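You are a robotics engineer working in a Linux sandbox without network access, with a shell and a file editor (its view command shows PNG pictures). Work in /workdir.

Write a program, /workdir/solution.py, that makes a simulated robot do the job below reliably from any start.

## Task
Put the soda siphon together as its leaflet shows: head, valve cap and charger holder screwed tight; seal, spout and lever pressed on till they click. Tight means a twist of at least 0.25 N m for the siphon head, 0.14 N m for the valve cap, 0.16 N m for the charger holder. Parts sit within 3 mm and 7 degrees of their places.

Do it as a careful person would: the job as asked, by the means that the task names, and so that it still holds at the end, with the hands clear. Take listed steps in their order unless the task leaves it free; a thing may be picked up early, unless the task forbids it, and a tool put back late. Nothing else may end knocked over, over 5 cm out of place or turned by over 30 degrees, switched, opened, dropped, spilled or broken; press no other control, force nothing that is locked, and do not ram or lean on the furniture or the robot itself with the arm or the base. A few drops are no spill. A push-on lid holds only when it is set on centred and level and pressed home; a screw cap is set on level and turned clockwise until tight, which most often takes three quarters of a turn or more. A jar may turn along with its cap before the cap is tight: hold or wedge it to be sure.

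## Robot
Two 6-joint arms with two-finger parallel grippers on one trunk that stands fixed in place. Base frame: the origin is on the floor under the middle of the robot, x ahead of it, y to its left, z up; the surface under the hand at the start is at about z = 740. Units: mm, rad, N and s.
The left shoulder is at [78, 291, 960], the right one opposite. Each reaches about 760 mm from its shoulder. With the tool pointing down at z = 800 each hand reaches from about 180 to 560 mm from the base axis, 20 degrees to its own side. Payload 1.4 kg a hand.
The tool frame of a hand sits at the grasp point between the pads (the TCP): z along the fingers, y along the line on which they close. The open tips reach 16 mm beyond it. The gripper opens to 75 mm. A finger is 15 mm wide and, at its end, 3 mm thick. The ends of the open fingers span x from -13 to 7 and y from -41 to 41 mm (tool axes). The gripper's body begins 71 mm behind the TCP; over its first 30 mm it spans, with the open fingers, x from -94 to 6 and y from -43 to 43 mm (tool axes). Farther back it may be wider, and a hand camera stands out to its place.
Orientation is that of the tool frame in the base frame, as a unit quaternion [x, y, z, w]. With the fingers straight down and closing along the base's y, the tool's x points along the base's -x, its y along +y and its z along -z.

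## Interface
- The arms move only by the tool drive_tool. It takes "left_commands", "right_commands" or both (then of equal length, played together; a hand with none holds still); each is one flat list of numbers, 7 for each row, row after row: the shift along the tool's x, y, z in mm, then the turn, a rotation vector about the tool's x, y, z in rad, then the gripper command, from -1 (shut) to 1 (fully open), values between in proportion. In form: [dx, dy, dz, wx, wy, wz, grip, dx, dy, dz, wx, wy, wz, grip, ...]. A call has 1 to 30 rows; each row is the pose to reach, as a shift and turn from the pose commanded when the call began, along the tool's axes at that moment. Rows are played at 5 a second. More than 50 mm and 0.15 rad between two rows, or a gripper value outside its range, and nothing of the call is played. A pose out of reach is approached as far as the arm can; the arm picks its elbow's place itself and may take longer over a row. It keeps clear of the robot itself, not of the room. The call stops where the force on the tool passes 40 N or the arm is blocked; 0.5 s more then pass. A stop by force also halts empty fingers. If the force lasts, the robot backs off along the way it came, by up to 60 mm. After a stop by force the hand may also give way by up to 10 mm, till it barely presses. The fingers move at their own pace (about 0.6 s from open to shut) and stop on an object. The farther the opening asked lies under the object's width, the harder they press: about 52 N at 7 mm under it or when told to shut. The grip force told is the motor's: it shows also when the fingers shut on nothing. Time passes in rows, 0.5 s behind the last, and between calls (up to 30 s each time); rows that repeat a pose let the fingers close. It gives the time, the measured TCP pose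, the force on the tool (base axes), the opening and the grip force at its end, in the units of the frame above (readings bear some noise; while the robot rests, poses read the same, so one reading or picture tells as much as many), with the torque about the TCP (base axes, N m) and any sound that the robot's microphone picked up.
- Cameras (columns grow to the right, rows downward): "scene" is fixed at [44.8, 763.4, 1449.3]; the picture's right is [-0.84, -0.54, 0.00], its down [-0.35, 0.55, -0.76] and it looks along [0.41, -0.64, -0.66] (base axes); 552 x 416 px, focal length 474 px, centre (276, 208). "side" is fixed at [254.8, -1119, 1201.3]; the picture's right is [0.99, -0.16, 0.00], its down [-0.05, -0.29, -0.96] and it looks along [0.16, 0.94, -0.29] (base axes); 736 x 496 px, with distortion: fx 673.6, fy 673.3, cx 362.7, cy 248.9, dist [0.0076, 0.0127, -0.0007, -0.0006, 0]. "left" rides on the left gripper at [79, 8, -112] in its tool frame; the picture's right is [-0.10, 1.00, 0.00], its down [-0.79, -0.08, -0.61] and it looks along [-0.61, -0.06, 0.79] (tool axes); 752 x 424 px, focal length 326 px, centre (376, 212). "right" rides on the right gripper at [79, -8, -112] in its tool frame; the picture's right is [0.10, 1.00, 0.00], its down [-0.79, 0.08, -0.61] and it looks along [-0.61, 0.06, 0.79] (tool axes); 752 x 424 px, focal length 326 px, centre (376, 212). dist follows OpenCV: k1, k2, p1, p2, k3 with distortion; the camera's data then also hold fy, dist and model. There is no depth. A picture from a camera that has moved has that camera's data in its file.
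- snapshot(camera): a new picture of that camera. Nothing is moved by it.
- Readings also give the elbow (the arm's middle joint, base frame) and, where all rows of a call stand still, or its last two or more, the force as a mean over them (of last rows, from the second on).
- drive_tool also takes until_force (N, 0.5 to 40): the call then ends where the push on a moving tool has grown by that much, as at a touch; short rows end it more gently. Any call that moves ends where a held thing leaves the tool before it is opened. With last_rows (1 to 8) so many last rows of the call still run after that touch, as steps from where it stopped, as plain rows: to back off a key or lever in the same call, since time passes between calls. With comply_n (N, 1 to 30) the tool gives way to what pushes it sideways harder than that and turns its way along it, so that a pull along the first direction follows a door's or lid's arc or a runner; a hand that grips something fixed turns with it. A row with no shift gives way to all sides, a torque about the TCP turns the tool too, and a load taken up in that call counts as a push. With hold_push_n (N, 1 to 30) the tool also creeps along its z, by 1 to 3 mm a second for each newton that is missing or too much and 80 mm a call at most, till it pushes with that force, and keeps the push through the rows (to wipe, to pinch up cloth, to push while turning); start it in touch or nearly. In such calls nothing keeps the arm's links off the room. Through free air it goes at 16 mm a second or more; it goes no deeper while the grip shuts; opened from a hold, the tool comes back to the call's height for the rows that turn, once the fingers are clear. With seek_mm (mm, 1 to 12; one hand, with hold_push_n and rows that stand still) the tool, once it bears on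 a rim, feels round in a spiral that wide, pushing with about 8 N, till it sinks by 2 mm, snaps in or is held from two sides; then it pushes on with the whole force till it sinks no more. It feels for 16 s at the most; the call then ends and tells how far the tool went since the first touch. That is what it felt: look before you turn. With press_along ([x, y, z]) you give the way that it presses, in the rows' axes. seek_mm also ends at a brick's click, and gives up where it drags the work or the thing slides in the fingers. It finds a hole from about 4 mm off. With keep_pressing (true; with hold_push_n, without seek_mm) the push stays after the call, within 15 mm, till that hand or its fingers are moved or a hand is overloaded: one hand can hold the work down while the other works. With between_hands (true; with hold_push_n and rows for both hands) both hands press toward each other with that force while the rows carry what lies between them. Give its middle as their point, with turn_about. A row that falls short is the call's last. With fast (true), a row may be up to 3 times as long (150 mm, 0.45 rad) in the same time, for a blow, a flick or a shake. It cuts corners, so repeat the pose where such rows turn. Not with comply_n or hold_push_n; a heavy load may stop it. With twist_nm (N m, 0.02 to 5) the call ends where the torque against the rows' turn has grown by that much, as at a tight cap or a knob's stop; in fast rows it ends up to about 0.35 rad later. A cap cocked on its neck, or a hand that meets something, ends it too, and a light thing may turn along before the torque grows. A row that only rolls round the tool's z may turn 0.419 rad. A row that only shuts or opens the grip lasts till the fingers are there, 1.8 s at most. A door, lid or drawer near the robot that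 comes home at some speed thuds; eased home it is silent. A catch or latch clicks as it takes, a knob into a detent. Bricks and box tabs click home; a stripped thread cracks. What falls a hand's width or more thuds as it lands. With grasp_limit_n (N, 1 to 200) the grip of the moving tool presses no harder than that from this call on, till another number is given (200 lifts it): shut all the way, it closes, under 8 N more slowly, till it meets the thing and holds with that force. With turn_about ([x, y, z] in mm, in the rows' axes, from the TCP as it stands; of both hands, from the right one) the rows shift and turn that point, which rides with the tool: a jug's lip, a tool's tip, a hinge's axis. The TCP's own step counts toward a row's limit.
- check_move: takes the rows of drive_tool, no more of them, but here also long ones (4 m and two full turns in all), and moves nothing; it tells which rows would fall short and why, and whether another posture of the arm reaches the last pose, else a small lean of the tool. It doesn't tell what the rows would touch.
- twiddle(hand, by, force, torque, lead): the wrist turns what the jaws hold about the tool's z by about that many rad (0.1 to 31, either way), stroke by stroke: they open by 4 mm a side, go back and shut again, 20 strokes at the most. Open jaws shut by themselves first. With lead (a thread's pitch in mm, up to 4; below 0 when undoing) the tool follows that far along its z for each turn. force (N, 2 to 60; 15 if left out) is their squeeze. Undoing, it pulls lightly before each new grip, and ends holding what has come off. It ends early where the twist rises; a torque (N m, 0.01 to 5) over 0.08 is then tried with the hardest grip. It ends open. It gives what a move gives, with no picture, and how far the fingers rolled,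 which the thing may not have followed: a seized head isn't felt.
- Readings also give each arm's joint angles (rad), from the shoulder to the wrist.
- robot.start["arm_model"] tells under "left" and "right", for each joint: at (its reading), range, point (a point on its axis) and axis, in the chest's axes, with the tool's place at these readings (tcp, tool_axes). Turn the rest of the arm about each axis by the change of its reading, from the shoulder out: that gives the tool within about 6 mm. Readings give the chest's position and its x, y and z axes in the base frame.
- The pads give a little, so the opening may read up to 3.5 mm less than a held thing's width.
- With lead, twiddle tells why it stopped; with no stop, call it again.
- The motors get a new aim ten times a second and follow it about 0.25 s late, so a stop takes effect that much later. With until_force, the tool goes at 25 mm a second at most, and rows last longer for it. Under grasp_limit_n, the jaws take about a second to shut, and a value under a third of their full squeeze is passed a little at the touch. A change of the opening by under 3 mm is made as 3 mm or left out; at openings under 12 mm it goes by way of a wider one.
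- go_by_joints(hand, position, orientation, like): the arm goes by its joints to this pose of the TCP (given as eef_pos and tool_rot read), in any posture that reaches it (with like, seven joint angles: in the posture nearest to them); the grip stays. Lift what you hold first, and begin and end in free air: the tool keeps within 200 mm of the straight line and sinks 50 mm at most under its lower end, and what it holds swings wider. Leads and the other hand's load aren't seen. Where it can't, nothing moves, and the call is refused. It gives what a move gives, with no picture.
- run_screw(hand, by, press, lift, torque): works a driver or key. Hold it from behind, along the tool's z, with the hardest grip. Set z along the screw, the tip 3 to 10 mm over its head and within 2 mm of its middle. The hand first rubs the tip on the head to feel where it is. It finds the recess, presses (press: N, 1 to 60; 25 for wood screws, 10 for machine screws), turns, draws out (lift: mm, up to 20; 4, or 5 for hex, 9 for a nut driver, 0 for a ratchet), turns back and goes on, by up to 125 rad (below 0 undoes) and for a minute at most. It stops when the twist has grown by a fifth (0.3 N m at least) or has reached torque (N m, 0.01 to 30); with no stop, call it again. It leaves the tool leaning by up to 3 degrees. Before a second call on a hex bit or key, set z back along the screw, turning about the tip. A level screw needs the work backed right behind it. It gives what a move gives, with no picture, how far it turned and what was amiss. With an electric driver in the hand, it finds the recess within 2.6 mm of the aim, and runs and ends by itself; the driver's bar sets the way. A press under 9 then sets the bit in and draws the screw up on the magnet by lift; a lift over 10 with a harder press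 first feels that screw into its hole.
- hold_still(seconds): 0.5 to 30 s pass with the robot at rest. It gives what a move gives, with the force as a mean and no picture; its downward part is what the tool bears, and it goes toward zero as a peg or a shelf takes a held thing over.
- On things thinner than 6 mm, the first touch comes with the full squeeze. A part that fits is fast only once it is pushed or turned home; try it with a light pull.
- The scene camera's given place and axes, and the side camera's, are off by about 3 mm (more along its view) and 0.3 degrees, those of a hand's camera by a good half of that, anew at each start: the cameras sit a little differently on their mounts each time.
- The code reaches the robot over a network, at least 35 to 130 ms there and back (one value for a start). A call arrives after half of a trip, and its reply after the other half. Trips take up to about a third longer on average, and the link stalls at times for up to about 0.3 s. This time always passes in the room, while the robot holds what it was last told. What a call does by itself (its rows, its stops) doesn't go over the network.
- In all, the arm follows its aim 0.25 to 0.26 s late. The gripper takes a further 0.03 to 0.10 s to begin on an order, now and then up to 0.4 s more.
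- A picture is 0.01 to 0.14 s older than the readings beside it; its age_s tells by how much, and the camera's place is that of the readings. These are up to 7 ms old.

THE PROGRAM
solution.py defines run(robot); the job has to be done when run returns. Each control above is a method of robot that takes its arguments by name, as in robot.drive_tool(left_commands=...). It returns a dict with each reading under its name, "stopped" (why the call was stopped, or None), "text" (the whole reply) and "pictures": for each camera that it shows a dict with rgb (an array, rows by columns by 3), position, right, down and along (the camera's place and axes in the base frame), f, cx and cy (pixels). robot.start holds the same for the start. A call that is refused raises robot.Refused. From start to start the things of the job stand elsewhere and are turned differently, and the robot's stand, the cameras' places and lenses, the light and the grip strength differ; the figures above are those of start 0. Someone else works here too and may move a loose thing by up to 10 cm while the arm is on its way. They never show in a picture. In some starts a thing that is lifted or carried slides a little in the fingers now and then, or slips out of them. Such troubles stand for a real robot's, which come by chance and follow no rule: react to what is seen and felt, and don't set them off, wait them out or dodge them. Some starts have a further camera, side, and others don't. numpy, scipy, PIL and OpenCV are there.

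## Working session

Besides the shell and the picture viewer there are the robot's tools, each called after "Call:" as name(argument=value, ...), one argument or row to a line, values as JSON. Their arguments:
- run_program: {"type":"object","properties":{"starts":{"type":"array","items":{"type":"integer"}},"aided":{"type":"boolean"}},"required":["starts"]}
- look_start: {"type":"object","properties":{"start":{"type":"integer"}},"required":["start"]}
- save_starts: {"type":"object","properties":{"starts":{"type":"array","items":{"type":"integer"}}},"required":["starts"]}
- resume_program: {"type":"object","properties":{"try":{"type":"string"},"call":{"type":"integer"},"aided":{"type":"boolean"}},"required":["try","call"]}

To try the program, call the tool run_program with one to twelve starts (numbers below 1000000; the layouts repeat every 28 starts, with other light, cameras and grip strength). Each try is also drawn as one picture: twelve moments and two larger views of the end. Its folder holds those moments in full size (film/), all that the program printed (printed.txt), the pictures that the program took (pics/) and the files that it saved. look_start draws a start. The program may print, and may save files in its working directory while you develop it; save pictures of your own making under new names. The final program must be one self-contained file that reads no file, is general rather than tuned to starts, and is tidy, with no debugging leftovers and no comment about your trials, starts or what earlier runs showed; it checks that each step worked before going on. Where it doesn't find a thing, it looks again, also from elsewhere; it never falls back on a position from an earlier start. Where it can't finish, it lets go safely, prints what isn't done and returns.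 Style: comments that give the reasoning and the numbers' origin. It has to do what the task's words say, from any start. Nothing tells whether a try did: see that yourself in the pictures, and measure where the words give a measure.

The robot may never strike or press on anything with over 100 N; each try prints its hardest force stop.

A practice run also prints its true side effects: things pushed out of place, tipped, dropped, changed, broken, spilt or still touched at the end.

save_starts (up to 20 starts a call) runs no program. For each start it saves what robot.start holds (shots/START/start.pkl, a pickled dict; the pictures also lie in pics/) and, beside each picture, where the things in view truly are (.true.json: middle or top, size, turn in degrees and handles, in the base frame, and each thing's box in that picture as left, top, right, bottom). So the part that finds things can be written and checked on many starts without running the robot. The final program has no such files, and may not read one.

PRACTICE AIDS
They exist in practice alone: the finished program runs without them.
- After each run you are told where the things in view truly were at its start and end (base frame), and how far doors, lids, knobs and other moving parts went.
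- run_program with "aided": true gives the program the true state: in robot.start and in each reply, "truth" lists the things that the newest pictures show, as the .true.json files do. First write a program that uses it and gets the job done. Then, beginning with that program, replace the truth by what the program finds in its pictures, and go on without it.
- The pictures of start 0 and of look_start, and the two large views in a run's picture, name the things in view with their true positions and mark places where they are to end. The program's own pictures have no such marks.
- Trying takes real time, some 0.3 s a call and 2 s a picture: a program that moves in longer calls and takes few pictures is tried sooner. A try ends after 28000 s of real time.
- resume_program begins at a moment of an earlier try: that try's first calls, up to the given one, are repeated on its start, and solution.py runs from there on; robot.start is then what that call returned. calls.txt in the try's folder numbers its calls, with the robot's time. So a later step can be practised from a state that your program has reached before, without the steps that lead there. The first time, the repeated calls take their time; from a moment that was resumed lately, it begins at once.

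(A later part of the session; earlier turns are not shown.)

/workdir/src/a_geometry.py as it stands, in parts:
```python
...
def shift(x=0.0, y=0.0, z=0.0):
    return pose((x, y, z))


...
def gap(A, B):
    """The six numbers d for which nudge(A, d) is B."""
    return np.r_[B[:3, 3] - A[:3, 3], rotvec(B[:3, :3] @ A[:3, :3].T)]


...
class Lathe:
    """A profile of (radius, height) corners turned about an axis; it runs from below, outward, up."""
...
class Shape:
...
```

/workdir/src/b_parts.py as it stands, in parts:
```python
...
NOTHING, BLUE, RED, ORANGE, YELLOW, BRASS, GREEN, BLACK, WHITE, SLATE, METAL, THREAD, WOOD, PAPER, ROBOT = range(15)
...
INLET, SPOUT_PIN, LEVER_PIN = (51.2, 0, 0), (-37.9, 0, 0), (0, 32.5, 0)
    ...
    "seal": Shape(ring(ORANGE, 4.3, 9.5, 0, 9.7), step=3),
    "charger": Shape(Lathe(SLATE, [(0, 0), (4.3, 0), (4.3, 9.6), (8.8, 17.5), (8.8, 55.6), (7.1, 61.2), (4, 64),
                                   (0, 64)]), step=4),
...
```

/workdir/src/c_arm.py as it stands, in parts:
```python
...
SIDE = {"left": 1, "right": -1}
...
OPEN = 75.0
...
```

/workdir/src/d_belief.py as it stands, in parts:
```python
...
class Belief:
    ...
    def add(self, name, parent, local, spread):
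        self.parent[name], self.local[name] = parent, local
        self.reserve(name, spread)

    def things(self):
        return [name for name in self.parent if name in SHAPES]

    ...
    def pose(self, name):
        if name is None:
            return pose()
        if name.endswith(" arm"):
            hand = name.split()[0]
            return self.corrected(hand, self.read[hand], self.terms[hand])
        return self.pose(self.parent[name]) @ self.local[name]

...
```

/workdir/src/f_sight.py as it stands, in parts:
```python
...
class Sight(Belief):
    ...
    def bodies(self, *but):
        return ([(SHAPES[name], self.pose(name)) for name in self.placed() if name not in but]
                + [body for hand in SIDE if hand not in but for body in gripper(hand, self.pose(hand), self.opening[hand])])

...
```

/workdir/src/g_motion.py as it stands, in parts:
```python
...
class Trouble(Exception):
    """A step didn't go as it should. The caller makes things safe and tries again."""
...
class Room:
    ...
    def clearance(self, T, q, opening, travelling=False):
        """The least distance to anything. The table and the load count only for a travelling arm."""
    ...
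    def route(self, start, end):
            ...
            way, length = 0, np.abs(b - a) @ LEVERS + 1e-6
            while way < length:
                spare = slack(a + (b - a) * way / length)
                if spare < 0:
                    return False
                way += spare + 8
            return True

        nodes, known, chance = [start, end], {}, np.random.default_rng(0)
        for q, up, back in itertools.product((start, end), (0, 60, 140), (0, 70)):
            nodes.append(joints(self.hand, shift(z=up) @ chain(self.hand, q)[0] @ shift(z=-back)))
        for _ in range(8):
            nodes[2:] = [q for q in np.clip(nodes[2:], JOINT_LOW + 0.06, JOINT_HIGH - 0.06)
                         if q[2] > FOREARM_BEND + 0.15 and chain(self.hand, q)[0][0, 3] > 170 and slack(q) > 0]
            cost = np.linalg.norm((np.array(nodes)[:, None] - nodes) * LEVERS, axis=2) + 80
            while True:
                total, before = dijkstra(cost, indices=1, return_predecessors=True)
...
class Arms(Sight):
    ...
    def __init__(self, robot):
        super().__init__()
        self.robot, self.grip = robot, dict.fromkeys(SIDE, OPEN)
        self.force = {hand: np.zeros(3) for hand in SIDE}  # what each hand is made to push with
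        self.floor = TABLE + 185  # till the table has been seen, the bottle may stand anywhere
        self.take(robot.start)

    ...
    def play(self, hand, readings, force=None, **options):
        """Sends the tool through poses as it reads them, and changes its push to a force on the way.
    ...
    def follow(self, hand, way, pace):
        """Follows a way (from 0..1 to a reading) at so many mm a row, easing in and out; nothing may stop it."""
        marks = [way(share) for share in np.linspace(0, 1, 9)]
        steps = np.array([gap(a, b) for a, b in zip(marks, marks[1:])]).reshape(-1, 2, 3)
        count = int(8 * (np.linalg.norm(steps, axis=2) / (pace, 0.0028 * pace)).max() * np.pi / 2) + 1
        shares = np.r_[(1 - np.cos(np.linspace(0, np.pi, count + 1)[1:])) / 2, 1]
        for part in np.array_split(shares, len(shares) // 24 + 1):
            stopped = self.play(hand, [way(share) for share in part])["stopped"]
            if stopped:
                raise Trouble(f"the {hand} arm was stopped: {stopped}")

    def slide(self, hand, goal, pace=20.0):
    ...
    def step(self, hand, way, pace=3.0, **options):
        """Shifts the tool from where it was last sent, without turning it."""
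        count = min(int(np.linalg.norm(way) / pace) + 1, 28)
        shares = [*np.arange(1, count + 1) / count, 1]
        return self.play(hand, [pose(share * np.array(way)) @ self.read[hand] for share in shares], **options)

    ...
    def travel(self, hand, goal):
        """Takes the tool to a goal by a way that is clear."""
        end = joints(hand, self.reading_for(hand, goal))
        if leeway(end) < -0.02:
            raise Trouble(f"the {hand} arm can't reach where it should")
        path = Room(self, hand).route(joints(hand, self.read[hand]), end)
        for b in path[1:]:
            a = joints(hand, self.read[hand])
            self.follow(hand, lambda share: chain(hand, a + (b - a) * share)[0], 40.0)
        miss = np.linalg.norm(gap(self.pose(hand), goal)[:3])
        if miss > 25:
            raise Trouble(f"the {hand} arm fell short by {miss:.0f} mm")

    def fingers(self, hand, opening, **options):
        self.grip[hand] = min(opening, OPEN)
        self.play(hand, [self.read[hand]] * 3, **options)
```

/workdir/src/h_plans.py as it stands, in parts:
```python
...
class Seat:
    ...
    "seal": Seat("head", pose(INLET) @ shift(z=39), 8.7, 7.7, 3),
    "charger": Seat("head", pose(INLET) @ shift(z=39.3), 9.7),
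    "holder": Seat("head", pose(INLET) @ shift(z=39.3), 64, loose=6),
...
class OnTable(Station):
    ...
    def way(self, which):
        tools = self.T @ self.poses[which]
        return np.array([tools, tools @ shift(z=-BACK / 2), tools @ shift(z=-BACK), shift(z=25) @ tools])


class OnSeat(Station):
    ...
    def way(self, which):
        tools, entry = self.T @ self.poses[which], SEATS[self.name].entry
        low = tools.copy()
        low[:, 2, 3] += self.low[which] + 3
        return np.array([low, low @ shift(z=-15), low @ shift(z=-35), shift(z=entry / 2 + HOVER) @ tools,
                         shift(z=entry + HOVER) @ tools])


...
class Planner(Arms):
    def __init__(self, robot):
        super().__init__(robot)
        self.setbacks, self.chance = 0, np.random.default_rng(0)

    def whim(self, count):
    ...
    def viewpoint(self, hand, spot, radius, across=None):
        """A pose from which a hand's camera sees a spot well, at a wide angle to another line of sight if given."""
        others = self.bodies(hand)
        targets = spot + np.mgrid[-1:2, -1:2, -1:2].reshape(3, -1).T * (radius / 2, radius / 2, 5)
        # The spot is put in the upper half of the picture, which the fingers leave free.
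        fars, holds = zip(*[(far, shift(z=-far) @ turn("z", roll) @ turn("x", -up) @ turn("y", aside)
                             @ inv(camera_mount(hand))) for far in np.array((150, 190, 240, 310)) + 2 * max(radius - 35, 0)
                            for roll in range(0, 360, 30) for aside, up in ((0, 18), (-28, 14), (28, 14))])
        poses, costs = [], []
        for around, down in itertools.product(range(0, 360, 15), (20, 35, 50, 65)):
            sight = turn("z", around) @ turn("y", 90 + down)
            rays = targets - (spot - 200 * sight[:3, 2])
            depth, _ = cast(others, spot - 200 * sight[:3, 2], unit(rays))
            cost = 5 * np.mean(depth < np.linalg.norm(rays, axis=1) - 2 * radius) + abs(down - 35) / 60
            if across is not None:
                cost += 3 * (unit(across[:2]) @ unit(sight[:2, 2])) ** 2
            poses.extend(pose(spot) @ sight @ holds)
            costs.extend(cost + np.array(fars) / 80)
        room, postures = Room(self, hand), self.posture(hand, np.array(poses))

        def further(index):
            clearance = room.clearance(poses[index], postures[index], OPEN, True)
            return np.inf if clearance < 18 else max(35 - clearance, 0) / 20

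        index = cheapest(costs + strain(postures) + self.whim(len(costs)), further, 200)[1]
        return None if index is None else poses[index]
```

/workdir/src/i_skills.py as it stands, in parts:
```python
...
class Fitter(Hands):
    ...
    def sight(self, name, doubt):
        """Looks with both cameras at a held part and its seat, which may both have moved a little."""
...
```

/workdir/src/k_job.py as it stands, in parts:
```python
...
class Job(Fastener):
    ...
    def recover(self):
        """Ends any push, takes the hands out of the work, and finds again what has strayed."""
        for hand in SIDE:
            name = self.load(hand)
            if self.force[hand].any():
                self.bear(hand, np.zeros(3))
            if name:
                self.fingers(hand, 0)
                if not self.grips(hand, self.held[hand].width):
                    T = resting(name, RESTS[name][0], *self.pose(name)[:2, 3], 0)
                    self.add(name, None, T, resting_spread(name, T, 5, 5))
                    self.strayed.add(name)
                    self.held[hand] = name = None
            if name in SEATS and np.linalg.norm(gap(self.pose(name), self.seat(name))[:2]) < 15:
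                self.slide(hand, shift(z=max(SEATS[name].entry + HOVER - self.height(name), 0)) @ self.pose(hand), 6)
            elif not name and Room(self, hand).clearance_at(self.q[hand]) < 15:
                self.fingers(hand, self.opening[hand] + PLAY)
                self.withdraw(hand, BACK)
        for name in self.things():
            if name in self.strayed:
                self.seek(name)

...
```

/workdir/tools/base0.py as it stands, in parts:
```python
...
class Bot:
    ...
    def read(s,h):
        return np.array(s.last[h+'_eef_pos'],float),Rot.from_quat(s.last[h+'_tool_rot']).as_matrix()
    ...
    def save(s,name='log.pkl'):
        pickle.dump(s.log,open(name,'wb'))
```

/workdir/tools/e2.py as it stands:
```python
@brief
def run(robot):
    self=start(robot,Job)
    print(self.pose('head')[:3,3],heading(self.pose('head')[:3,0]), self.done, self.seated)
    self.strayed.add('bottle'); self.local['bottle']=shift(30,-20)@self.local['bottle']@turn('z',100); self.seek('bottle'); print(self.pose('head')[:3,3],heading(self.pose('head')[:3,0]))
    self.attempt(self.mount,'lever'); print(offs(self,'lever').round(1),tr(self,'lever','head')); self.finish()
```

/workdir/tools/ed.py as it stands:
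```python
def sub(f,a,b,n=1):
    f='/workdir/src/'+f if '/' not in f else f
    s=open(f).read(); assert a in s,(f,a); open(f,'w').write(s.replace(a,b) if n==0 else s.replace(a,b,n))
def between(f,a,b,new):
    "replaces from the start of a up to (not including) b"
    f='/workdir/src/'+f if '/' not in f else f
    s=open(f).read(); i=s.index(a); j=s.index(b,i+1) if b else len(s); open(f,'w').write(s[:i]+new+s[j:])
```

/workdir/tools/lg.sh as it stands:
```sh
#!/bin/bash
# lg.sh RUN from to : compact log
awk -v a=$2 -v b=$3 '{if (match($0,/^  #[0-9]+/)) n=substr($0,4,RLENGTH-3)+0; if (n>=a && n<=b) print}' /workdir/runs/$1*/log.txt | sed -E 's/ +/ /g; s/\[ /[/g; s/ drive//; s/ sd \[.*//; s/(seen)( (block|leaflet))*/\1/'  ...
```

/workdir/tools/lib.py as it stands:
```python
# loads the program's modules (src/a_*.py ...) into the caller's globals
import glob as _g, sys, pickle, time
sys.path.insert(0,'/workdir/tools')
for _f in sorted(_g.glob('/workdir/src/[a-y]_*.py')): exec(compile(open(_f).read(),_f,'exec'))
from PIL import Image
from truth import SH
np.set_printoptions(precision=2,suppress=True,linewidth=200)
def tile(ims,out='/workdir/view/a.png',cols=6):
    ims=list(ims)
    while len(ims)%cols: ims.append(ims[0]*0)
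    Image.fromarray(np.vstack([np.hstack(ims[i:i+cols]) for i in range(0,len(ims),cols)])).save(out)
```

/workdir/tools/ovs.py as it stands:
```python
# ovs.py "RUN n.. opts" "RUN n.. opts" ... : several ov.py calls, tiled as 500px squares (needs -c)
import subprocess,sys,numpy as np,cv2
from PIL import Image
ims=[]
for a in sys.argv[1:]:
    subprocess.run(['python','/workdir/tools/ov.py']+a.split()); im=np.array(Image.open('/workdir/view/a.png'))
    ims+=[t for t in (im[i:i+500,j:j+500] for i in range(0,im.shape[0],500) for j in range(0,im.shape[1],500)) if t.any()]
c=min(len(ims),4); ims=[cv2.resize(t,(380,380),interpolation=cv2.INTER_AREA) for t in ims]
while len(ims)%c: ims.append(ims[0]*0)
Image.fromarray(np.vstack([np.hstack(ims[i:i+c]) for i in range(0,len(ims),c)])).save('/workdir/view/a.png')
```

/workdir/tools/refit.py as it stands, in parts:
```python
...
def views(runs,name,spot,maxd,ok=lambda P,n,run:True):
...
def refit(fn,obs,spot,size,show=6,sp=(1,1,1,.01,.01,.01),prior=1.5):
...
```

```bash
cd /workdir; tools/lg.sh 034 1028 1066 190
```

```text
 #1028 1724.3 l n3 [0.79 0.25 1.96 0. 0. 0. -1. ] -> [336.0, 63.8, 1003.3] F [2.9, -2.1, 5.5] M [0.03, 0.12, -0.04] w 16.6 29.0 
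PECK charger True aim [0. 0.] from [0.75 0.26 12.45 0.13 -0.09] to [-0.72 -0.43 0.81 0.21 -0.13]
 #1029 look l seen hol cap | charger rel [-0.49 0.2 1.43 0.17 -0.06]
 #1030 look r seen HEAD cap CHARGER | charger rel [-0.16 -0.03 1.31 0.58 -0.52]
>> release charger
 #1031 1727.9 l n3 [0. 0. 0. 0. 0. 0. -0.37] -> [336.2, 63.6, 1003.2] F [1.5, -1.3, 2.5] M [0.07, 0.0, 0.0] w 23.6 0.0 
 #1032 1729.3 l n4 [0.13 1.38 -34.84 -0. 0. 0. -0.37] -> [329.5, 71.0, 1033.2] F [0.1, -0.7, -2.6] M [0.01, -0.03, 0.0] w 23.6 0.0 
>> check charger 0.0 5
 #1033 look l seen HEAD hol cap | MISSED CHARGER
 #1034 look r seen HEAD cap | MISSED CHARGER
 #1035 look l seen HEAD hol cap | MISSED CHARGER
 #1036 look r seen HEAD cap | MISSED CHARGER
 #1037 1738.4 r n20 [-229.05 -140.01 -320.36 0.5 -0.71 -0.41 1. ] -> [312.8, -427.5, 1029.6] F [0.2, 1.0, -1.4] M [-0.03, -0.09, -0.02] w 74.8 0.2 
 #1038 1744.2 l n4 [0. 0. -70. 0. 0. 0. 1.] -> [307.4, 85.1, 1100.6] F [0.9, 0.0, -2.3] M [-0.05, 0.01, -0.03] w 75.0 0.0 
 #1039 1748.7 l n19 [-98.78 127.27 -77.66 -0.58 -0.73 -0.77 1. ] -> [434.5, 148.5, 1206.8] F [-1.5, 1.1, -3.5] M [0.02, 0.06, -0.07] w 75.0 0.1 
 #1040 1753.0 l n19 [-146.31 96.66 -35.97 -0.37 -0.71 -0.94 1. ] -> [432.1, 261.8, 1347.4] F [-0.6, 0.9, -2.3] M [0.02, 0.04, -0.05] w 75.0 0.1 
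 #1041 1756.2 l n13 [187.76 88.21 -95.7 0.23 0.62 0.61 1. ] -> [450.8, 126.3, 1167.6] F [0.9, -0.3, 2.9] M [0.03, -0.05, 0.04] w 75.0 0.1 
 #1042 1759.4 l n13 [188.62 61.34 -55.86 0.11 0.62 0.49 1. ] -> [341.0, 67.1, 1002.3] F [1.7, -1.3, 0.8] M [0.01, -0.04, 0.03] w 75.0 0.0 
 #1043 look l seen HEAD blo CHARGER 
 #1044 1762.2 l n4 [-35.41 -3.57 -48.3 0. 0. 0. 1. ] -> [340.9, 66.8, 1063.0] F [-0.8, 2.7, -2.3] M [0.0, -0.07, 0.0] w 75.0 0.0 
 #1045 1766.6 l n19 [55.44 72.31 8. 0.38 0.28 1.25 1. ] -> [292.7, 130.2, 1019.0] F [2.0, -2.9, 1.1] M [0.06, -0.01, 0.07] w 75.0 0.0 
 #1046 1770.7 l n18 [18.38 -26.37 22.16 0.3 -0.23 0.99 1. ] -> [266.8, 134.0, 989.6] F [2.4, -3.0, 1.6] M [0.05, -0.04, 0.04] w 75.0 0.2 
 #1047 look l seen HEAD hol cap lev CHARGER 
!! check the charger doesn't sit as it should
!! release the charger doesn't sit as it should
!! mount the charger doesn't sit as it should
>> recover
CHECKPOINT 1047_mount_charger 1047
>> mount charger
>> orient charger
>> effort charger
<< effort 0.28282114293757127
>> pick charger
 #1048 1777.2 l n18 [-6.05 19.46 -22.68 -0.35 0.26 -1.13 1. ] -> [279.1, 125.1, 1015.8] F [-1.9, 2.3, -1.9] M [0.03, 0.0, -0.02] w 75.0 0.0 
 #1049 1781.4 l n18 [-77.6 -0.24 -11.54 -0.31 -0.26 -1.1 1. ] -> [314.0, 61.2, 1043.9] F [-0.3, 1.0, -0.9] M [-0.04, 0.04, -0.02] w 75.0 0.1 
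 #1050 1782.3 l n2 [1.98 -0.51 0.17 -0.01 0.01 0.01 1. ] -> [313.4, 60.0, 1043.0] F [-2.2, 3.2, -2.6] M [-0.03, -0.01, 0.0] w 75.0 0.0 
 #1051 look l seen HEAD blo CHARGER 
 #1052 1784.9 l n4 [2.25 3.37 27.01 0.03 -0. 0.06 -0.16] -> [326.2, 65.2, 1018.3] F [-2.6, 0.8, -2.2] M [-0.01, -0.06, 0.06] w 33.3 0.2 
 #1053 look l seen HEAD blo CHARGER 
 #1054 1787.5 l n5 [-0.76 -0.4 17.12 0.02 -0. 0.01 -0.16] -> [336.5, 66.0, 1005.6] F [-1.6, 1.1, -0.2] M [0.03, 0.01, 0.06] w 33.3 0.1 
 #1055 1788.5 l n2 [0.48 -0.41 0.46 0. 0. 0. -0.16] -> [336.2, 66.0, 1005.0] F [0.3, -1.4, 1.2] M [0.04, -0.01, 0.0] w 33.3 0.1 
 #1056 1789.5 l n2 [0.12 -0.38 0.24 0. 0. 0. -0.16] -> [336.2, 64.8, 1004.4] F [-1.1, 0.6, 0.9] M [0.07, 0.01, 0.04] w 33.3 0.0 
 #1057 1791.2 l n3 [0. 0. 0. 0. 0. 0. -1.] {'grasp_limit_n': 30} -> [335.8, 63.8, 1003.8] F [-1.6, 2.4, 0.3] M [-0.04, -0.02, 0.01] w 16.9 30.1 
 #1058 1792.8 l n5 [-11.17 0.1 -16.72 0. -0. -0. -1. ] -> [335.7, 63.8, 1023.2] F [-1.4, 3.7, -2.8] M [0.02, -0.03, 0.02] w 16.9 29.3 
 #1059 look l seen hea blo sea CHARGER | charger rel [1.63 -0.86 19.64 -1.14 0.36]
>> carry charger
 #1060 1797.2 l n14 [-13.69 29.3 -65.1 0.46 0.05 0.74 -1. ] -> [311.1, 93.6, 1085.2] F [0.8, -1.7, -0.5] M [0.03, -0.03, 0.02] w 16.9 29.8 
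 #1061 1798.6 l n4 [0.51 -1.21 70.36 0. -0. 0. -1. ] -> [331.2, 66.2, 1024.3] F [0.1, 0.9, 1.4] M [0.01, 0.03, -0.04] w 16.9 29.4 
 #1062 1803.6 r n19 [217.75 340.27 3.66 -0.43 0.36 0.01 1. ] -> [309.1, -30.5, 969.1] F [1.5, -0.4, 0.7] M [-0.02, -0.02, 0.02] w 74.8 0.0 
CHECKPOINT 1062_insert_charger 1062
>> insert charger
 #1063 look l seen HEAD hol sea cap lev | MISSED CHARGER | charger rel [-2.44 -0.15 21.68 0.01 0.16]
 #1064 look r seen HEAD hol sea cap lev CHARGER | charger rel [-3.81 1.4 23.17 1.2 -1.17]
 #1065 1807.0 l n4 [-0.24 1.92 4.22 -0. -0.03 0. -1. ] -> [335.9, 66.1, 1020.1] F [2.7, -2.7, 3.1] M [0.06, 0.03, 0.0] w 16.9 29.9 
 #1066 1808.3 l n4 [3.61 -1.64 4.32 -0. -0.01 0. -1. ] -> [334.0, 65.4, 1015.4] F [3.1, -1.0, 0.7] M [0.02, 0.05, -0.06] w 16.9 30.3 
```

```bash
cd /workdir; rm -f view/a.png; python tools/ovs.py "034 1033 1034 1043 1047 1079 1080 -c charger:60"; tools/lg.sh 034 1074 1125 190 | grep -v '^ #[0-9]* [0-9]'
```

```text
PECK charger True aim [0. 0.] from [-0.1 -0.17 12.12 -0.02 0.04] to [0.25 0.22 1.03 -0.06 0.17]
 #1076 look l seen HEAD hol cap lev | charger rel [-0.18 -0.36 1.49 -0.08 0.19]
 #1077 look r seen HEAD hol cap lev | charger rel [-0.23 -0.39 1.54 -0.07 0.15]
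>> release charger
>> check charger 0.0 5
 #1080 look l seen HEAD hol cap lev CHARGER 
 #1081 look r seen HEAD hol cap lev | MISSED CHARGER
<< release charger [0.1 -0.7 1.3 -0.8 1.6] yaw 64.5 {'charger': ([334.0, 64.0, 983.0], [951.0, 1015.0], 0, 74.0), 'head': ([377.0, 56.0, 942.0], [911.0, 973.0], 0, -180.0)}
CHECKPOINT charger_done 1081
CHECKPOINT 1081_mount_holder 1081
>> mount holder
>> orient holder
>> effort holder
<< effort 3.5872480260270554
>> effort holder
<< effort 3.5866590018086137
>> effort holder
<< effort 3.469579249557339
>> effort holder
<< effort 3.469438347150231
>> effort holder
<< effort 3.9792049365026654
>> effort holder
<< effort 4.312559000198192
>> effort holder
<< effort 4.645837576105419
>> effort holder
<< effort 4.645722015591842
>> effort holder
<< effort 4.463767314596229
>> effort holder
<< effort 4.118500592110013
>> pick holder
 #1086 look r seen HOLDER 
 #1088 look r seen HOLDER 
 #1093 look r seen HOLDER | holder rel [67.24 -442.56 -172.69 47.6 31.85]
>> carry holder
CHECKPOINT 1097_insert_holder 1097
>> insert holder
 #1098 look r seen HOLDER | holder rel [0.14 2.49 80.36 0.41 -2.58]
 #1099 look l seen HEAD blo HOLDER | holder rel [0.83 -0.07 80.44 -0.09 0.95]
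 #1102 look r seen HOLDER | holder rel [0.99 -1.67 67.9 -0.05 0.18]
 #1103 look l seen HEAD blo HOLDER | holder rel [0.2 1.09 68.12 -0.13 -0.32]
PECK holder True aim [0. 0.] from [0.14 0.09 66.48 0.39 0.08] to [0. -0.17 7.12 0.29 0.18]
 #1119 look r seen HEAD HOLDER | holder rel [0.57 -0.44 7.35 0.28 0.96]
 #1120 look l seen HEAD blo HOLDER | holder rel [0.15 1.18 7.19 0.73 -1.06]
>> release holder
>> check holder 6 5
 #1123 look r seen HEAD HOLDER 
 #1124 look l seen HEAD blo HOLDER 
<< release holder [0.2 -1.1 7.1 -0.9 1. ] yaw -0.4 {'holder': ([334.0, 65.0, 994.0], [957.0, 1030.0], 0, -180.0), 'head': ([377.0, 56.0, 942.0], [911.0, 973.0], 0, -180.0)}
>> effort holder
<< effort 2.666666666666667
CHECKPOINT 1124_screw_holder 1124
>> screw holder
```

View /workdir/view/a.png

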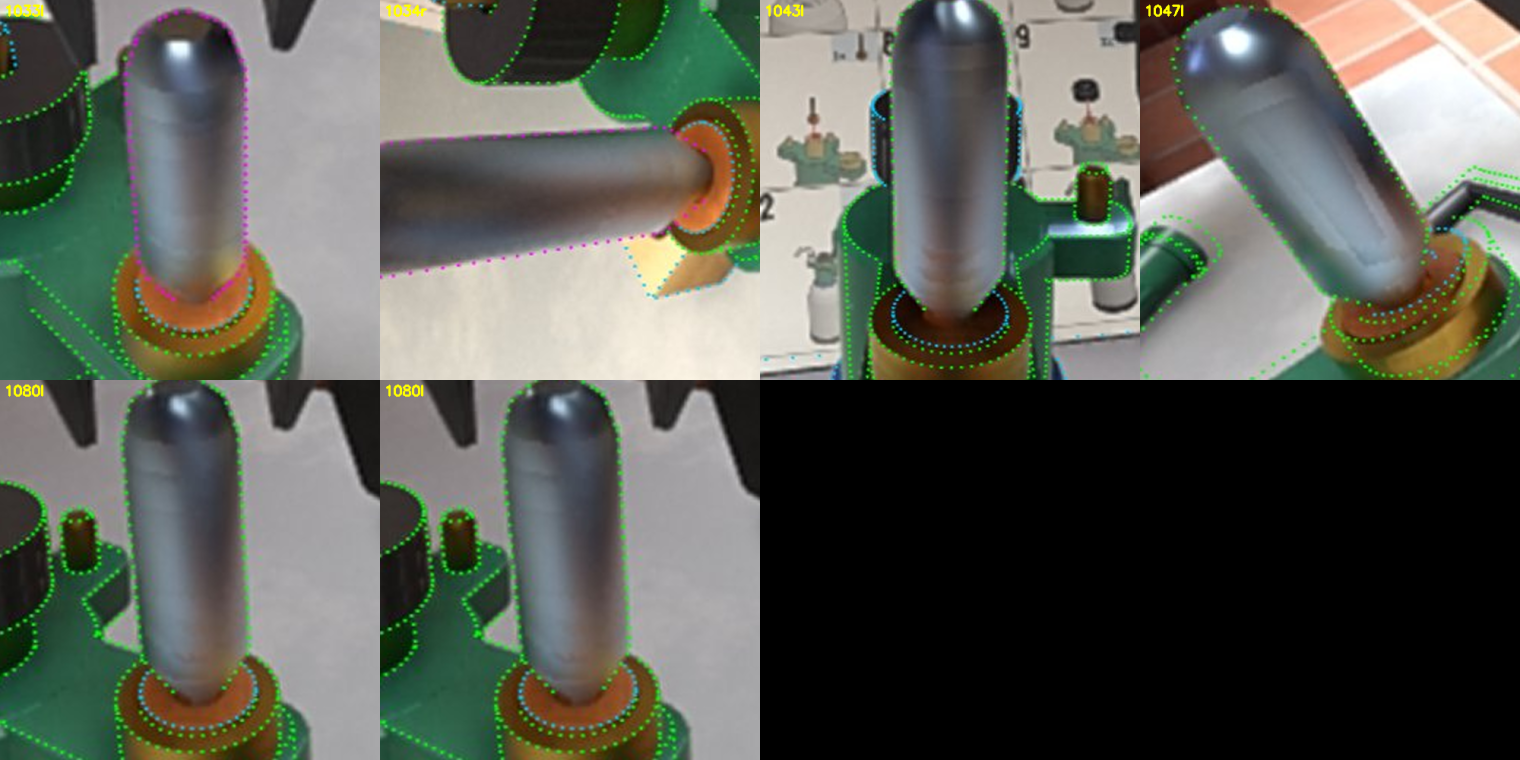

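```bash
cd /workdir; cat tools/refit.py tools/pshapes.py tools/ovs.py | cut -c1-260
```

```text
# refit(name, fn, runs): fits the keyword parameters of fn (-> Shape) to saved close views
exec(open('/workdir/tools/lib.py').read())
import glob,inspect,os
def views(runs,name,spot,maxd,ok=lambda P,n,run:True):
    out=[]
    for run in [r for p in runs for r in sorted(glob.glob(f'/workdir/runs/{p}*'))]:
        for f in sorted(glob.glob(run+'/o*.pkl')):
            hand,T,P,G,seen=pickle.load(open(f,'rb'))[:5]; n=int(f[-8:-4]); raw=f'{run}/r{n:04d}.png'
            if name not in P or not os.path.exists(raw) or not seen.get(name) or not ok(P,n,run): continue
            p=apply(inv(T),apply(P[name],spot)); 
            if p[2]<50 or np.linalg.norm(p)>maxd or abs(p[0]/p[2])>1 or abs(p[1]/p[2])>.55: continue
            pic=Picture(dict(rgb=np.array(Image.open(raw).convert('RGB')),f=326.2,cx=376,cy=212),T); pic.balance((200,200,200))
            others=[(SHAPES[m],P[m]) for m in P if m!=name and m in SHAPES]+[b for h in G for b in gripper(h,*G[h])]
            out.append((pic,P[name],others,f'{run[-8:]}:{n}'))
    return out
def pts(pic,sh,T,others):
    P,t=sh.edges(T,pic.eye,1.2); W=apply(T,P); uv=pic.project(W); d=pic.project(W+.1*t@T[:3,:3].T)-uv; nn=unit(d[:,::-1]*(-1,1)+1e-12)
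    far=np.linalg.norm(W-pic.eye,axis=1); ok=pic.inside(uv)&(sh.cast(T,pic.eye,pic.rays(uv))[0]>far-.3)
    for k in(-4,0,4): ok&=cast(others,pic.eye,pic.rays(uv+k*nn))[0]>far-1.5
    return P,uv,nn,ok
def refit(fn,obs,spot,size,show=6,sp=(1,1,1,.01,.01,.01),prior=1.5):
    par={k:p.default for k,p in inspect.signature(fn).parameters.items()}; free=list(par); p0=np.array(list(par.values()),float); p=p0.copy(); m=len(p)
    Ts=[T for _,T,_,_ in obs]; S=pose(spot)
    for it,K in enumerate([4,4,3,3,2.5,2,2,1.5,1.5,1.5]):
        sh=fn(*p); sh2=[fn(*(p+np.eye(m)[j]*1e-3)) for j in range(m)]
        A=np.zeros((m+6*len(obs),)*2); b=np.zeros(len(A)); res=[]; w0=1/(.05 if it<1 else prior)**2
        A[:m,:m]+=np.eye(m)*w0; b[:m]+=(p0-p)*w0
        for i,(pic,T0,others,_) in enumerate(obs):
            T=Ts[i]; P,uv,nn,ok=pts(pic,sh,T,others); s=slice(m+6*i,m+6*i+6); pw=1/np.array(sp)**2; A[s,s]+=np.diag(pw); b[s]+=pw*gap(T@S,T0@S)
            if ok.sum()<5: continue
            off,w=pic.find_edges(uv[ok],nn[ok],K); J=np.zeros((ok.sum(),len(A)))
            for j in range(m):
                P2,_=sh2[j].edges(T,pic.eye,1.2)
                if len(P2)==len(P): J[:,j]=((pic.project(apply(T,P2[ok]))-uv[ok])*nn[ok]).sum(1)/1e-3
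            for j in range(6): J[:,m+6*i+j]=((pic.project(apply(nudge(T@S,np.eye(6)[j]*1e-4)@inv(S),P[ok]))-uv[ok])*nn[ok]).sum(1)/1e-4
            w=w/(1+(off/(K/3))**2)**2; A+=J.T@(J*w[:,None]); b+=J.T@(w*off); res.append(np.sqrt((w*off**2).sum()/(w.sum()+1e-9)))
        d=np.linalg.solve(A,b); p+=d[:m]; Ts=[nudge(T@S,d[m+6*i:m+6*i+6])@inv(S) for i,T in enumerate(Ts)]
    sd=np.sqrt(np.diag(np.linalg.inv(A))[:m]); print(len(obs),'views',' '.join(f'{k}={x:.2f}'+('?' if s>.4 else '') for k,x,s in zip(free,p,sd)),'rms',np.mean(res).round(2))
    sh=fn(*p); ims=[]
    for i in np.linspace(0,len(obs)-1,show).astype(int):
        pic,_,others,tag=obs[i]; T=Ts[i]; P,uv,nn,ok=pts(pic,sh,T,others); c=pic.project(apply(T,spot)); k=330/size*apply(inv(pic.T),apply(T,spot))[2]/326
        M=np.array([[-k,0,165+k*c[0]],[0,-k,165+k*c[1]]]); im=cv2.warpAffine(pic.rgb,M,(330,330),flags=cv2.INTER_CUBIC); im=(255*(im/255.)**.7).astype(np.uint8)
        for q in uv[ok]@M[:,:2].T+M[:,2]: cv2.circle(im,(int(q[0]*16),int(q[1]*16)),10,(255,0,255),-1,cv2.LINE_AA,4)
        cv2.putText(im,tag,(3,14),0,.45,(255,255,0),1); ims.append(im)
    return ims
# parametric shapes for offline fitting
exec(open('/workdir/src/a_geometry.py').read()); exec(open('/workdir/src/b_parts.py').read())
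def S(*s): return Shape(*s,step=12.)
def collar(ri=18.2,ro=28,h=9): return S(ring(BLUE,ri,ro,0,h))
def gasket(ri=6,ro=17,h=6): return S(ring(RED,ri,ro,0,h))
def seal(ri=4.3,ro=9.5,h=10): return S(ring(ORANGE,ri,ro,0,h))
def cap(ri=3.2,ro=15.7,h=15,t=2.5,rb=12.): return S(Lathe(BLACK,[(rb,0),(ro,0),(ro,h),(ri,h),(ri,h-t),(rb,h-t),(rb,0)]))
def piston(r=6.3,h=7,rs=2.5,H=36,rt=1.7,ht=33): return S(Lathe(BRASS,[(0,0),(r,0),(r,h),(rs,h),(rs,ht),(rt,H),(0,H)]))
def spring(ri=4.4,ro=6,h=13): return S(ring(METAL,ri,ro,0,h))
def sleeve(ri=9,ro=12,rf=17.5,t=3,H=59): return S(Lathe(WHITE,[(ri,0),(ro,0),(ro,H-t),(rf,H-t),(rf,H),(ri,H),(ri,0)]))
def charger(rn=4.3,hn=9,hs=16,r=9,ht=56,r2=7.3,h2=61.5,rt=4,H=64): return S(Lathe(SLATE,[(0,0),(rn,0),(rn,hn),(r,hs),(r,ht),(r2,h2),(rt,H),(0,H)]))
def riser(r=4,hc=158,rc=8,hf=170,rf=16,t=3,rs=4,H=180): return S(Lathe(YELLOW,[(0,0),(r,0),(r,hc),(rc,hf),(rf,hf),(rf,hf+t),(rs,hf+t),(rs,H),(0,H)]))
def holder(ri=14,rm=17,hm=13,r=14.5,ht=66,rt=10,H=73,hi=12): return S(Lathe(GREEN,[(0,H-4),(ri-3,H-4.1),(ri-3,hi),(ri,hi-.1),(ri,0),(rm,0),(rm,hm),(r,hm+.1),(r,ht),(rt,H),(0,H)]))
def bottle(rf=44.5,hf=12,r=43.5,h1=130,r2=39,h2=143,r3=29,h3=153,rn=17,hn=160,ri=13,H=185): return S(ring(BLACK,0,rf,0,hf),Lathe(METAL,[(0,1),(r,1),(r,h1),(r2,h2),(r3,h3),(rn,hn),(rn,H),(ri,H),(ri,140),(0,140)]))
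def slab(x0,x1,w,c,z0,z1,ax):
    pts=[(x0,-w),(x0,w)]+[(x1-np.sign(x1)*c*(1-math.cos(a)),sg*(w-c+c*math.sin(a))) for a in np.radians([0,30,60,90]) for sg in(-1,1)]
    return Block(GREEN,[((a,b,z) if ax==0 else (b,a,z)) for a,b in pts for z in(z0,z1)])
def head(R=22,hb=38,rt=11,ri=6.6,H=62,xi=50,ro=13,rii=10,hi=47,xs=-38,ys=30.5,rp=3.6,rq=2.8,hs=50,hl=50,wa=13.3,za=28,ws=10.3,wl=8.3,es=-47,el=39,ea=63,ca=7,cs=5,cl=6):
    pin=lambda h,at: Lathe(BRASS,[(0,hb),(rp,hb),(rp,h-2.5),(rq,h),(0,h)],at)
    return S(Lathe(GREEN,[(0,26),(18,26),(18,0),(R,0),(R,hb),(0,hb)]),ring(BRASS,ri,rt,hb,H),ring(BRASS,rii,ro,hb,hi,(xi,0,0)),
      pin(hs,(xs,0,0)),pin(hl,(0,ys,0)),
      slab(10,ea,wa,ca,za,hb-.05,0),slab(-10,es,ws,cs,za,hb-.05,0),slab(10,el,wl,cl,za,hb-.05,1))
def lever(r=7.5,H=44,ri=3.8,z0=37.5,z1=43.5,w0=7.,w1=10.,L=77,z2=38.,z3=44,c=4):
    return S(Lathe(BLACK,[(0,14),(ri,14),(ri,0),(r,0),(r,H),(0,H)]),Block(BLACK,[(0,s*w0,z) for s in(-1,1) for z in(z0,z1)]+[(x,s*w,z) for s in(-1,1) for z in(z2,z3) for x,w in((L-c,w1),(L,w1-c))]))
def spout(r=7.7,h=21,rt=4.4,ri=3.8,z1=27,x2=5.5,z2=32.5,x3=29,z3=32.5,x4=47.5,z4=8.5):
    P=[(0,0,h),(0,0,z1),(x2,0,z2),(x3,0,z3),(x4,0,z4)]
    return S(Lathe(METAL,[(0,14),(ri,14),(ri,0),(r,0),(r,h),(0,h)]),*[tube(METAL,rt,a,b) for a,b in zip(P,P[1:])])
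# ovs.py "RUN n.. opts" "RUN n.. opts" ... : several ov.py calls, tiled as 500px squares (needs -c)
import subprocess,sys,numpy as np,cv2
from PIL import Image
ims=[]
for a in sys.argv[1:]:
    subprocess.run(['python','/workdir/tools/ov.py']+a.split()); im=np.array(Image.open('/workdir/view/a.png'))
    ims+=[t for t in (im[i:i+500,j:j+500] for i in range(0,im.shape[0],500) for j in range(0,im.shape[1],500)) if t.any()]
c=min(len(ims),4); ims=[cv2.resize(t,(380,380),interpolation=cv2.INTER_AREA) for t in ims]
while len(ims)%c: ims.append(ims[0]*0)
Image.fromarray(np.vstack([np.hstack(ims[i:i+c]) for i in range(0,len(ims),c)])).save('/workdir/view/a.png')
```

```bash
cd /workdir; export OPENBLAS_NUM_THREADS=1; rm -f view/a.png; cat > /tmp/t.py <<'E'
exec(open('/workdir/tools/refit.py').read())
def charger(rn=4.0,hn=10.5,hs=18.5,r=8.8,ht=55.6,r2=7.1,h2=61.2,rt=4): return Shape(Lathe(SLATE,[(0,0),(rn,0),(rn,hn),(r,hs),(r,ht),(r2,h2),(rt,64),(0,64)]),step=12.)
obs=views(['034'],'charger',(0,0,32),230); print([o[3] for o in obs])
ims=refit(charger,obs,(0,0,32),75,show=8); tile(ims,cols=4)
E
python /tmp/t.py
```

```text
['tart2805:1001', 'tart2805:1003', 'tart2805:1007', 'tart2805:1011', 'tart2805:1012', 'tart2805:1016', 'tart2805:1030', 'tart2805:1043', 'tart2805:1047', 'tart2805:1051', 'tart2805:1053', 'tart2805:1059', 'tart2805:1064', 'tart2805:1068', 'tart2805:1080']
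15 views rn=4.23 hn=9.83 hs=17.97 r=8.94 ht=55.57? r2=7.45 h2=61.04 rt=4.40 rms 0.23
```

View /workdir/view/a.png

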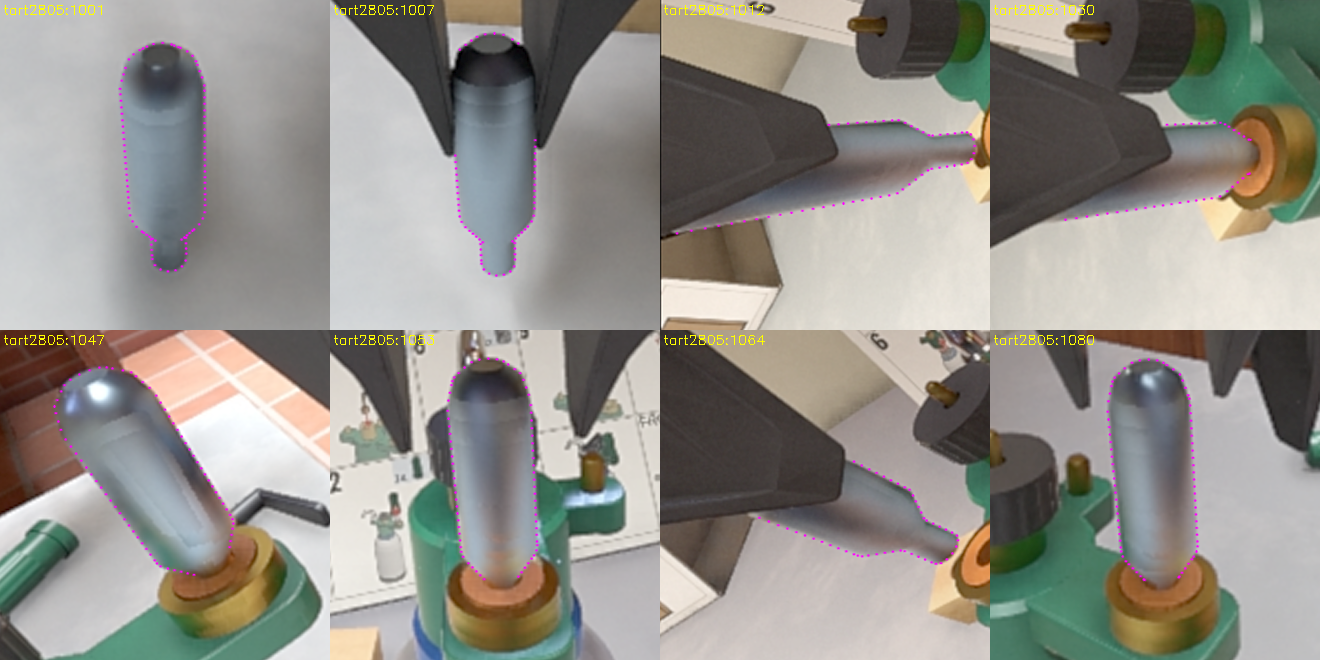

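```bash
cd /workdir; export OPENBLAS_NUM_THREADS=1; cat > /tmp/p.py <<'E'
exec(open('/workdir/tools/ed.py').read())
sub('b_parts.py','(0, 0), (4.3, 0), (4.3, 9.6), (8.8, 17.5), (8.8, 55.6), (7.1, 61.2), (4, 64),','(0, 0), (4.2, 0), (4.2, 9.8), (8.9, 18), (8.9, 55.6), (7.4, 61), (4.4, 64),')
f='h_plans.py'
sub(f,'"charger": Seat("head", pose(INLET) @ shift(z=39.3), 9.7)','"charger": Seat("head", pose(INLET) @ shift(z=40), 9)')
sub(f,'+ 2 * max(radius - 35, 0)\n','+ 9 * wide\n')
sub(f,'''        others = self.bodies(hand)
        targets''','''        others, wide = self.bodies(hand), max(radius - 35, 0) / 3  # a large thing is seen from farther off
        targets''')
sub(f,'''clearance = room.clearance(poses[index], postures[index], OPEN, True)
''','''clearance = room.clearance(poses[index], postures[index], OPEN, True) - wide
''')
sub(f,'''        self.setbacks, self.chance = 0, np.random.default_rng(0)
''','''        self.setbacks = 0
''')
f='g_motion.py'
sub(f,'nodes, known, chance = [start, end], {}, np.random.default_rng(0)','nodes, known, chance = [start, end], {}, self.sight.chance')
sub(f,'''        self.robot, self.grip = robot, dict.fromkeys(SIDE, OPEN)
''','''        self.robot, self.grip, self.chance = robot, dict.fromkeys(SIDE, OPEN), np.random.default_rng(0)
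''')
sub(f,'''                raise Trouble(f"the {hand} arm was stopped: {stopped}")
''','''                raise Trouble(f"the {hand} arm was stopped")
            # The soft wrist may be held back by centimetres without a stop, and has to be eased off then.
            short = gap(self.read[hand], way(part[-1]))[:3]
            if np.linalg.norm(short) > 25:
                self.step(hand, -1.4 * short, 10)
                raise Trouble(f"the {hand} arm was held back")
''')
sub(f,'''            stopped = self.play(hand, [way(share) for share in part])["stopped"]
            if stopped:
''','''            if self.play(hand, [way(share) for share in part])["stopped"]:
''')
between(f,'''        miss = np.linalg.norm(gap(self.pose(hand), goal)[:3])
''','\n    def fingers','')
sub('k_job.py','''        for name in self.things():
            if name in self.strayed:''','''        if self.setbacks % 3 == 0 and "bottle" in self.parent.values():
            self.strayed.add("bottle")
        for name in self.things():
            if name in self.strayed:''')
E
python /tmp/p.py;  python tools/build.py tools/e2.py 034_start2805/cp_holder_done
```

```text
resume at call 1252
```

Call:
resume_program(
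  try="034_start2805",
  call=1252,
  aided=true,
)

```text
start 2805: the program ran to its end; ended at 2156 s after 6 calls; force stops 0; side effects: none; picture: runs/037_start2805/film.png
truly, at the start (base frame, mm): siphon bottle middle [497.0, 18.0, 832.0], turned -52.0 degrees; neck collar middle [287.0, -110.0, 744.0], turned -72.0 degrees; level sleeve middle [522.0, 326.0, 769.0], turned 156.0 degrees; riser tube middle [277.0, 89.0, 750.0], turned 174.0 degrees; neck gasket middle [445.0, 253.0, 743.0], turned 34.0 degrees; valve piston middle [598.0, -449.0, 758.0], turned -7.0 degrees; valve spring middle [519.0, -445.0, 746.0], turned -22.0 degrees; gas charger middle [331.0, 226.0, 772.0], turned 172.0 degrees; siphon head middle [621.0, -276.0, 771.0], turned 83.0 degrees; valve cap middle [361.0, -357.0, 747.0], turned -2.0 degrees; inlet seal middle [352.0, -35.0, 745.0], turned -65.0 degrees; charger holder middle [438.0, -355.0, 756.0], turned 125.0 degrees; siphon spout middle [371.0, -265.0, 747.0], turned -71.0 degrees; siphon lever middle [288.0, -244.0, 749.0], turned 108.0 degrees; draining block middle [522.0, 221.0, 759.0], turned -96.0 degrees; walnut fudge bar middle [426.0, 560.0, 748.0], turned 4.0 degrees
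truly, at the end (base frame, mm): siphon bottle middle [387.0, 63.0, 832.0], turned -100.0 degrees; neck collar middle [387.0, 63.0, 902.0], turned 32.0 degrees; valve piston middle [387.0, 63.0, 969.0], turned 97.0 degrees; siphon head middle [377.0, 54.0, 942.0], turned 177.0 degrees; valve cap middle [387.0, 63.0, 971.0], turned 73.0 degrees; charger holder middle [335.0, 66.0, 988.0], turned 178.0 degrees; siphon spout middle [446.0, 58.0, 970.0], turned 175.0 degrees; siphon lever middle [288.0, -244.0, 749.0], turned 108.0 degrees; draining block middle [522.0, 221.0, 759.0], turned -96.0 degrees; leaflet middle [715.0, 62.0, 873.0], turned -80.0 degrees
[381.47  57.72 913.18] 173.26348770737377 ['collar', 'sleeve', 'riser', 'gasket', 'head', 'piston', 'spring', 'cap', 'spout', 'seal', 'charger', 'holder'] {'riser', 'sleeve', 'gasket', 'collar', 'head', 'holder', 'spout', 'charger', 'spring', 'cap', 'seal', 'piston'}
EXC Trouble('the bottle is nowhere to be seen') ['run:2330', 'run:2358', 'g:2345', 'seek:1702']
```

```bash
cd /workdir; tools/lg.sh 037 1252 1310 200 | head -20; rm -f view/a.png; python - <<'E'
from PIL import Image
import glob
fs=sorted(glob.glob('runs/037*/o*.jpg'))
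W=Image.new('RGB',(752*2,424))
for i,f in enumerate(fs[:2]): W.paste(Image.open(f).resize((752,424)),(752*(i%2),424*(i//2)))
W.save('view/a.png')
E
```

```text
 #1253 2141.4 l n22 [50.04 -53.69 0.19 -0.16 -0.45 -1.45 1. ] -> [298.1, 141.7, 1020.8] F [3.6, 0.0, 2.1] M [0.04, 0.04, -0.01] w 74.5 0.0 
 #1254 2146.2 l n21 [27.38 25.84 -2.27 0.26 -0.29 -1.16 1. ] -> [280.1, 166.4, 999.1] F [0.7, -0.7, 1.8] M [0.07, 0.02, 0.01] w 74.5 0.0 
 #1255 look l seen blo 
 #1256 2151.5 l n21 [-69.63 -101.72 23.31 -0.02 0.21 1.51 1. ] -> [395.4, 183.7, 1045.0] F [0.0, 1.4, 0.9] M [0.09, 0.08, 0.09] w 74.5 0.0 
 #1257 2156.1 l n20 [-103.4 73.87 60.96 0.18 0.05 1.3 1. ] -> [535.7, 165.6, 1049.8] F [-4.4, 0.3, -1.3] M [0.05, 0.03, 0.04] w 74.5 0.2 
 #1258 look l seen lev 
!! seek the bottle is nowhere to be seen
Traceback (most recent call last):
 File "solution.py", line 2330, in run
 try: f(robot)
 ~^^^^^^^
 File "solution.py", line 2358, in run
 self.strayed.add('bottle'); self.local['bottle']=shift(30,-20)@self.local['bottle']@turn('z',100); self.seek('bottle'); print(self.pose('head')[:3,3],heading(self.pose('head')[:3,0]))
 ~~~~~~~~~^^^^^^^^^^
 File "solution.py", line 2345, in g
 try: r = f(self, *a, **k)
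 ~^^^^^^^^^^^^^^^
 File "solution.py", line 1702, in seek
 raise Trouble(f"the {name} is nowhere to be seen")
<run_path>.Trouble: the bottle is nowhere to be seen
```

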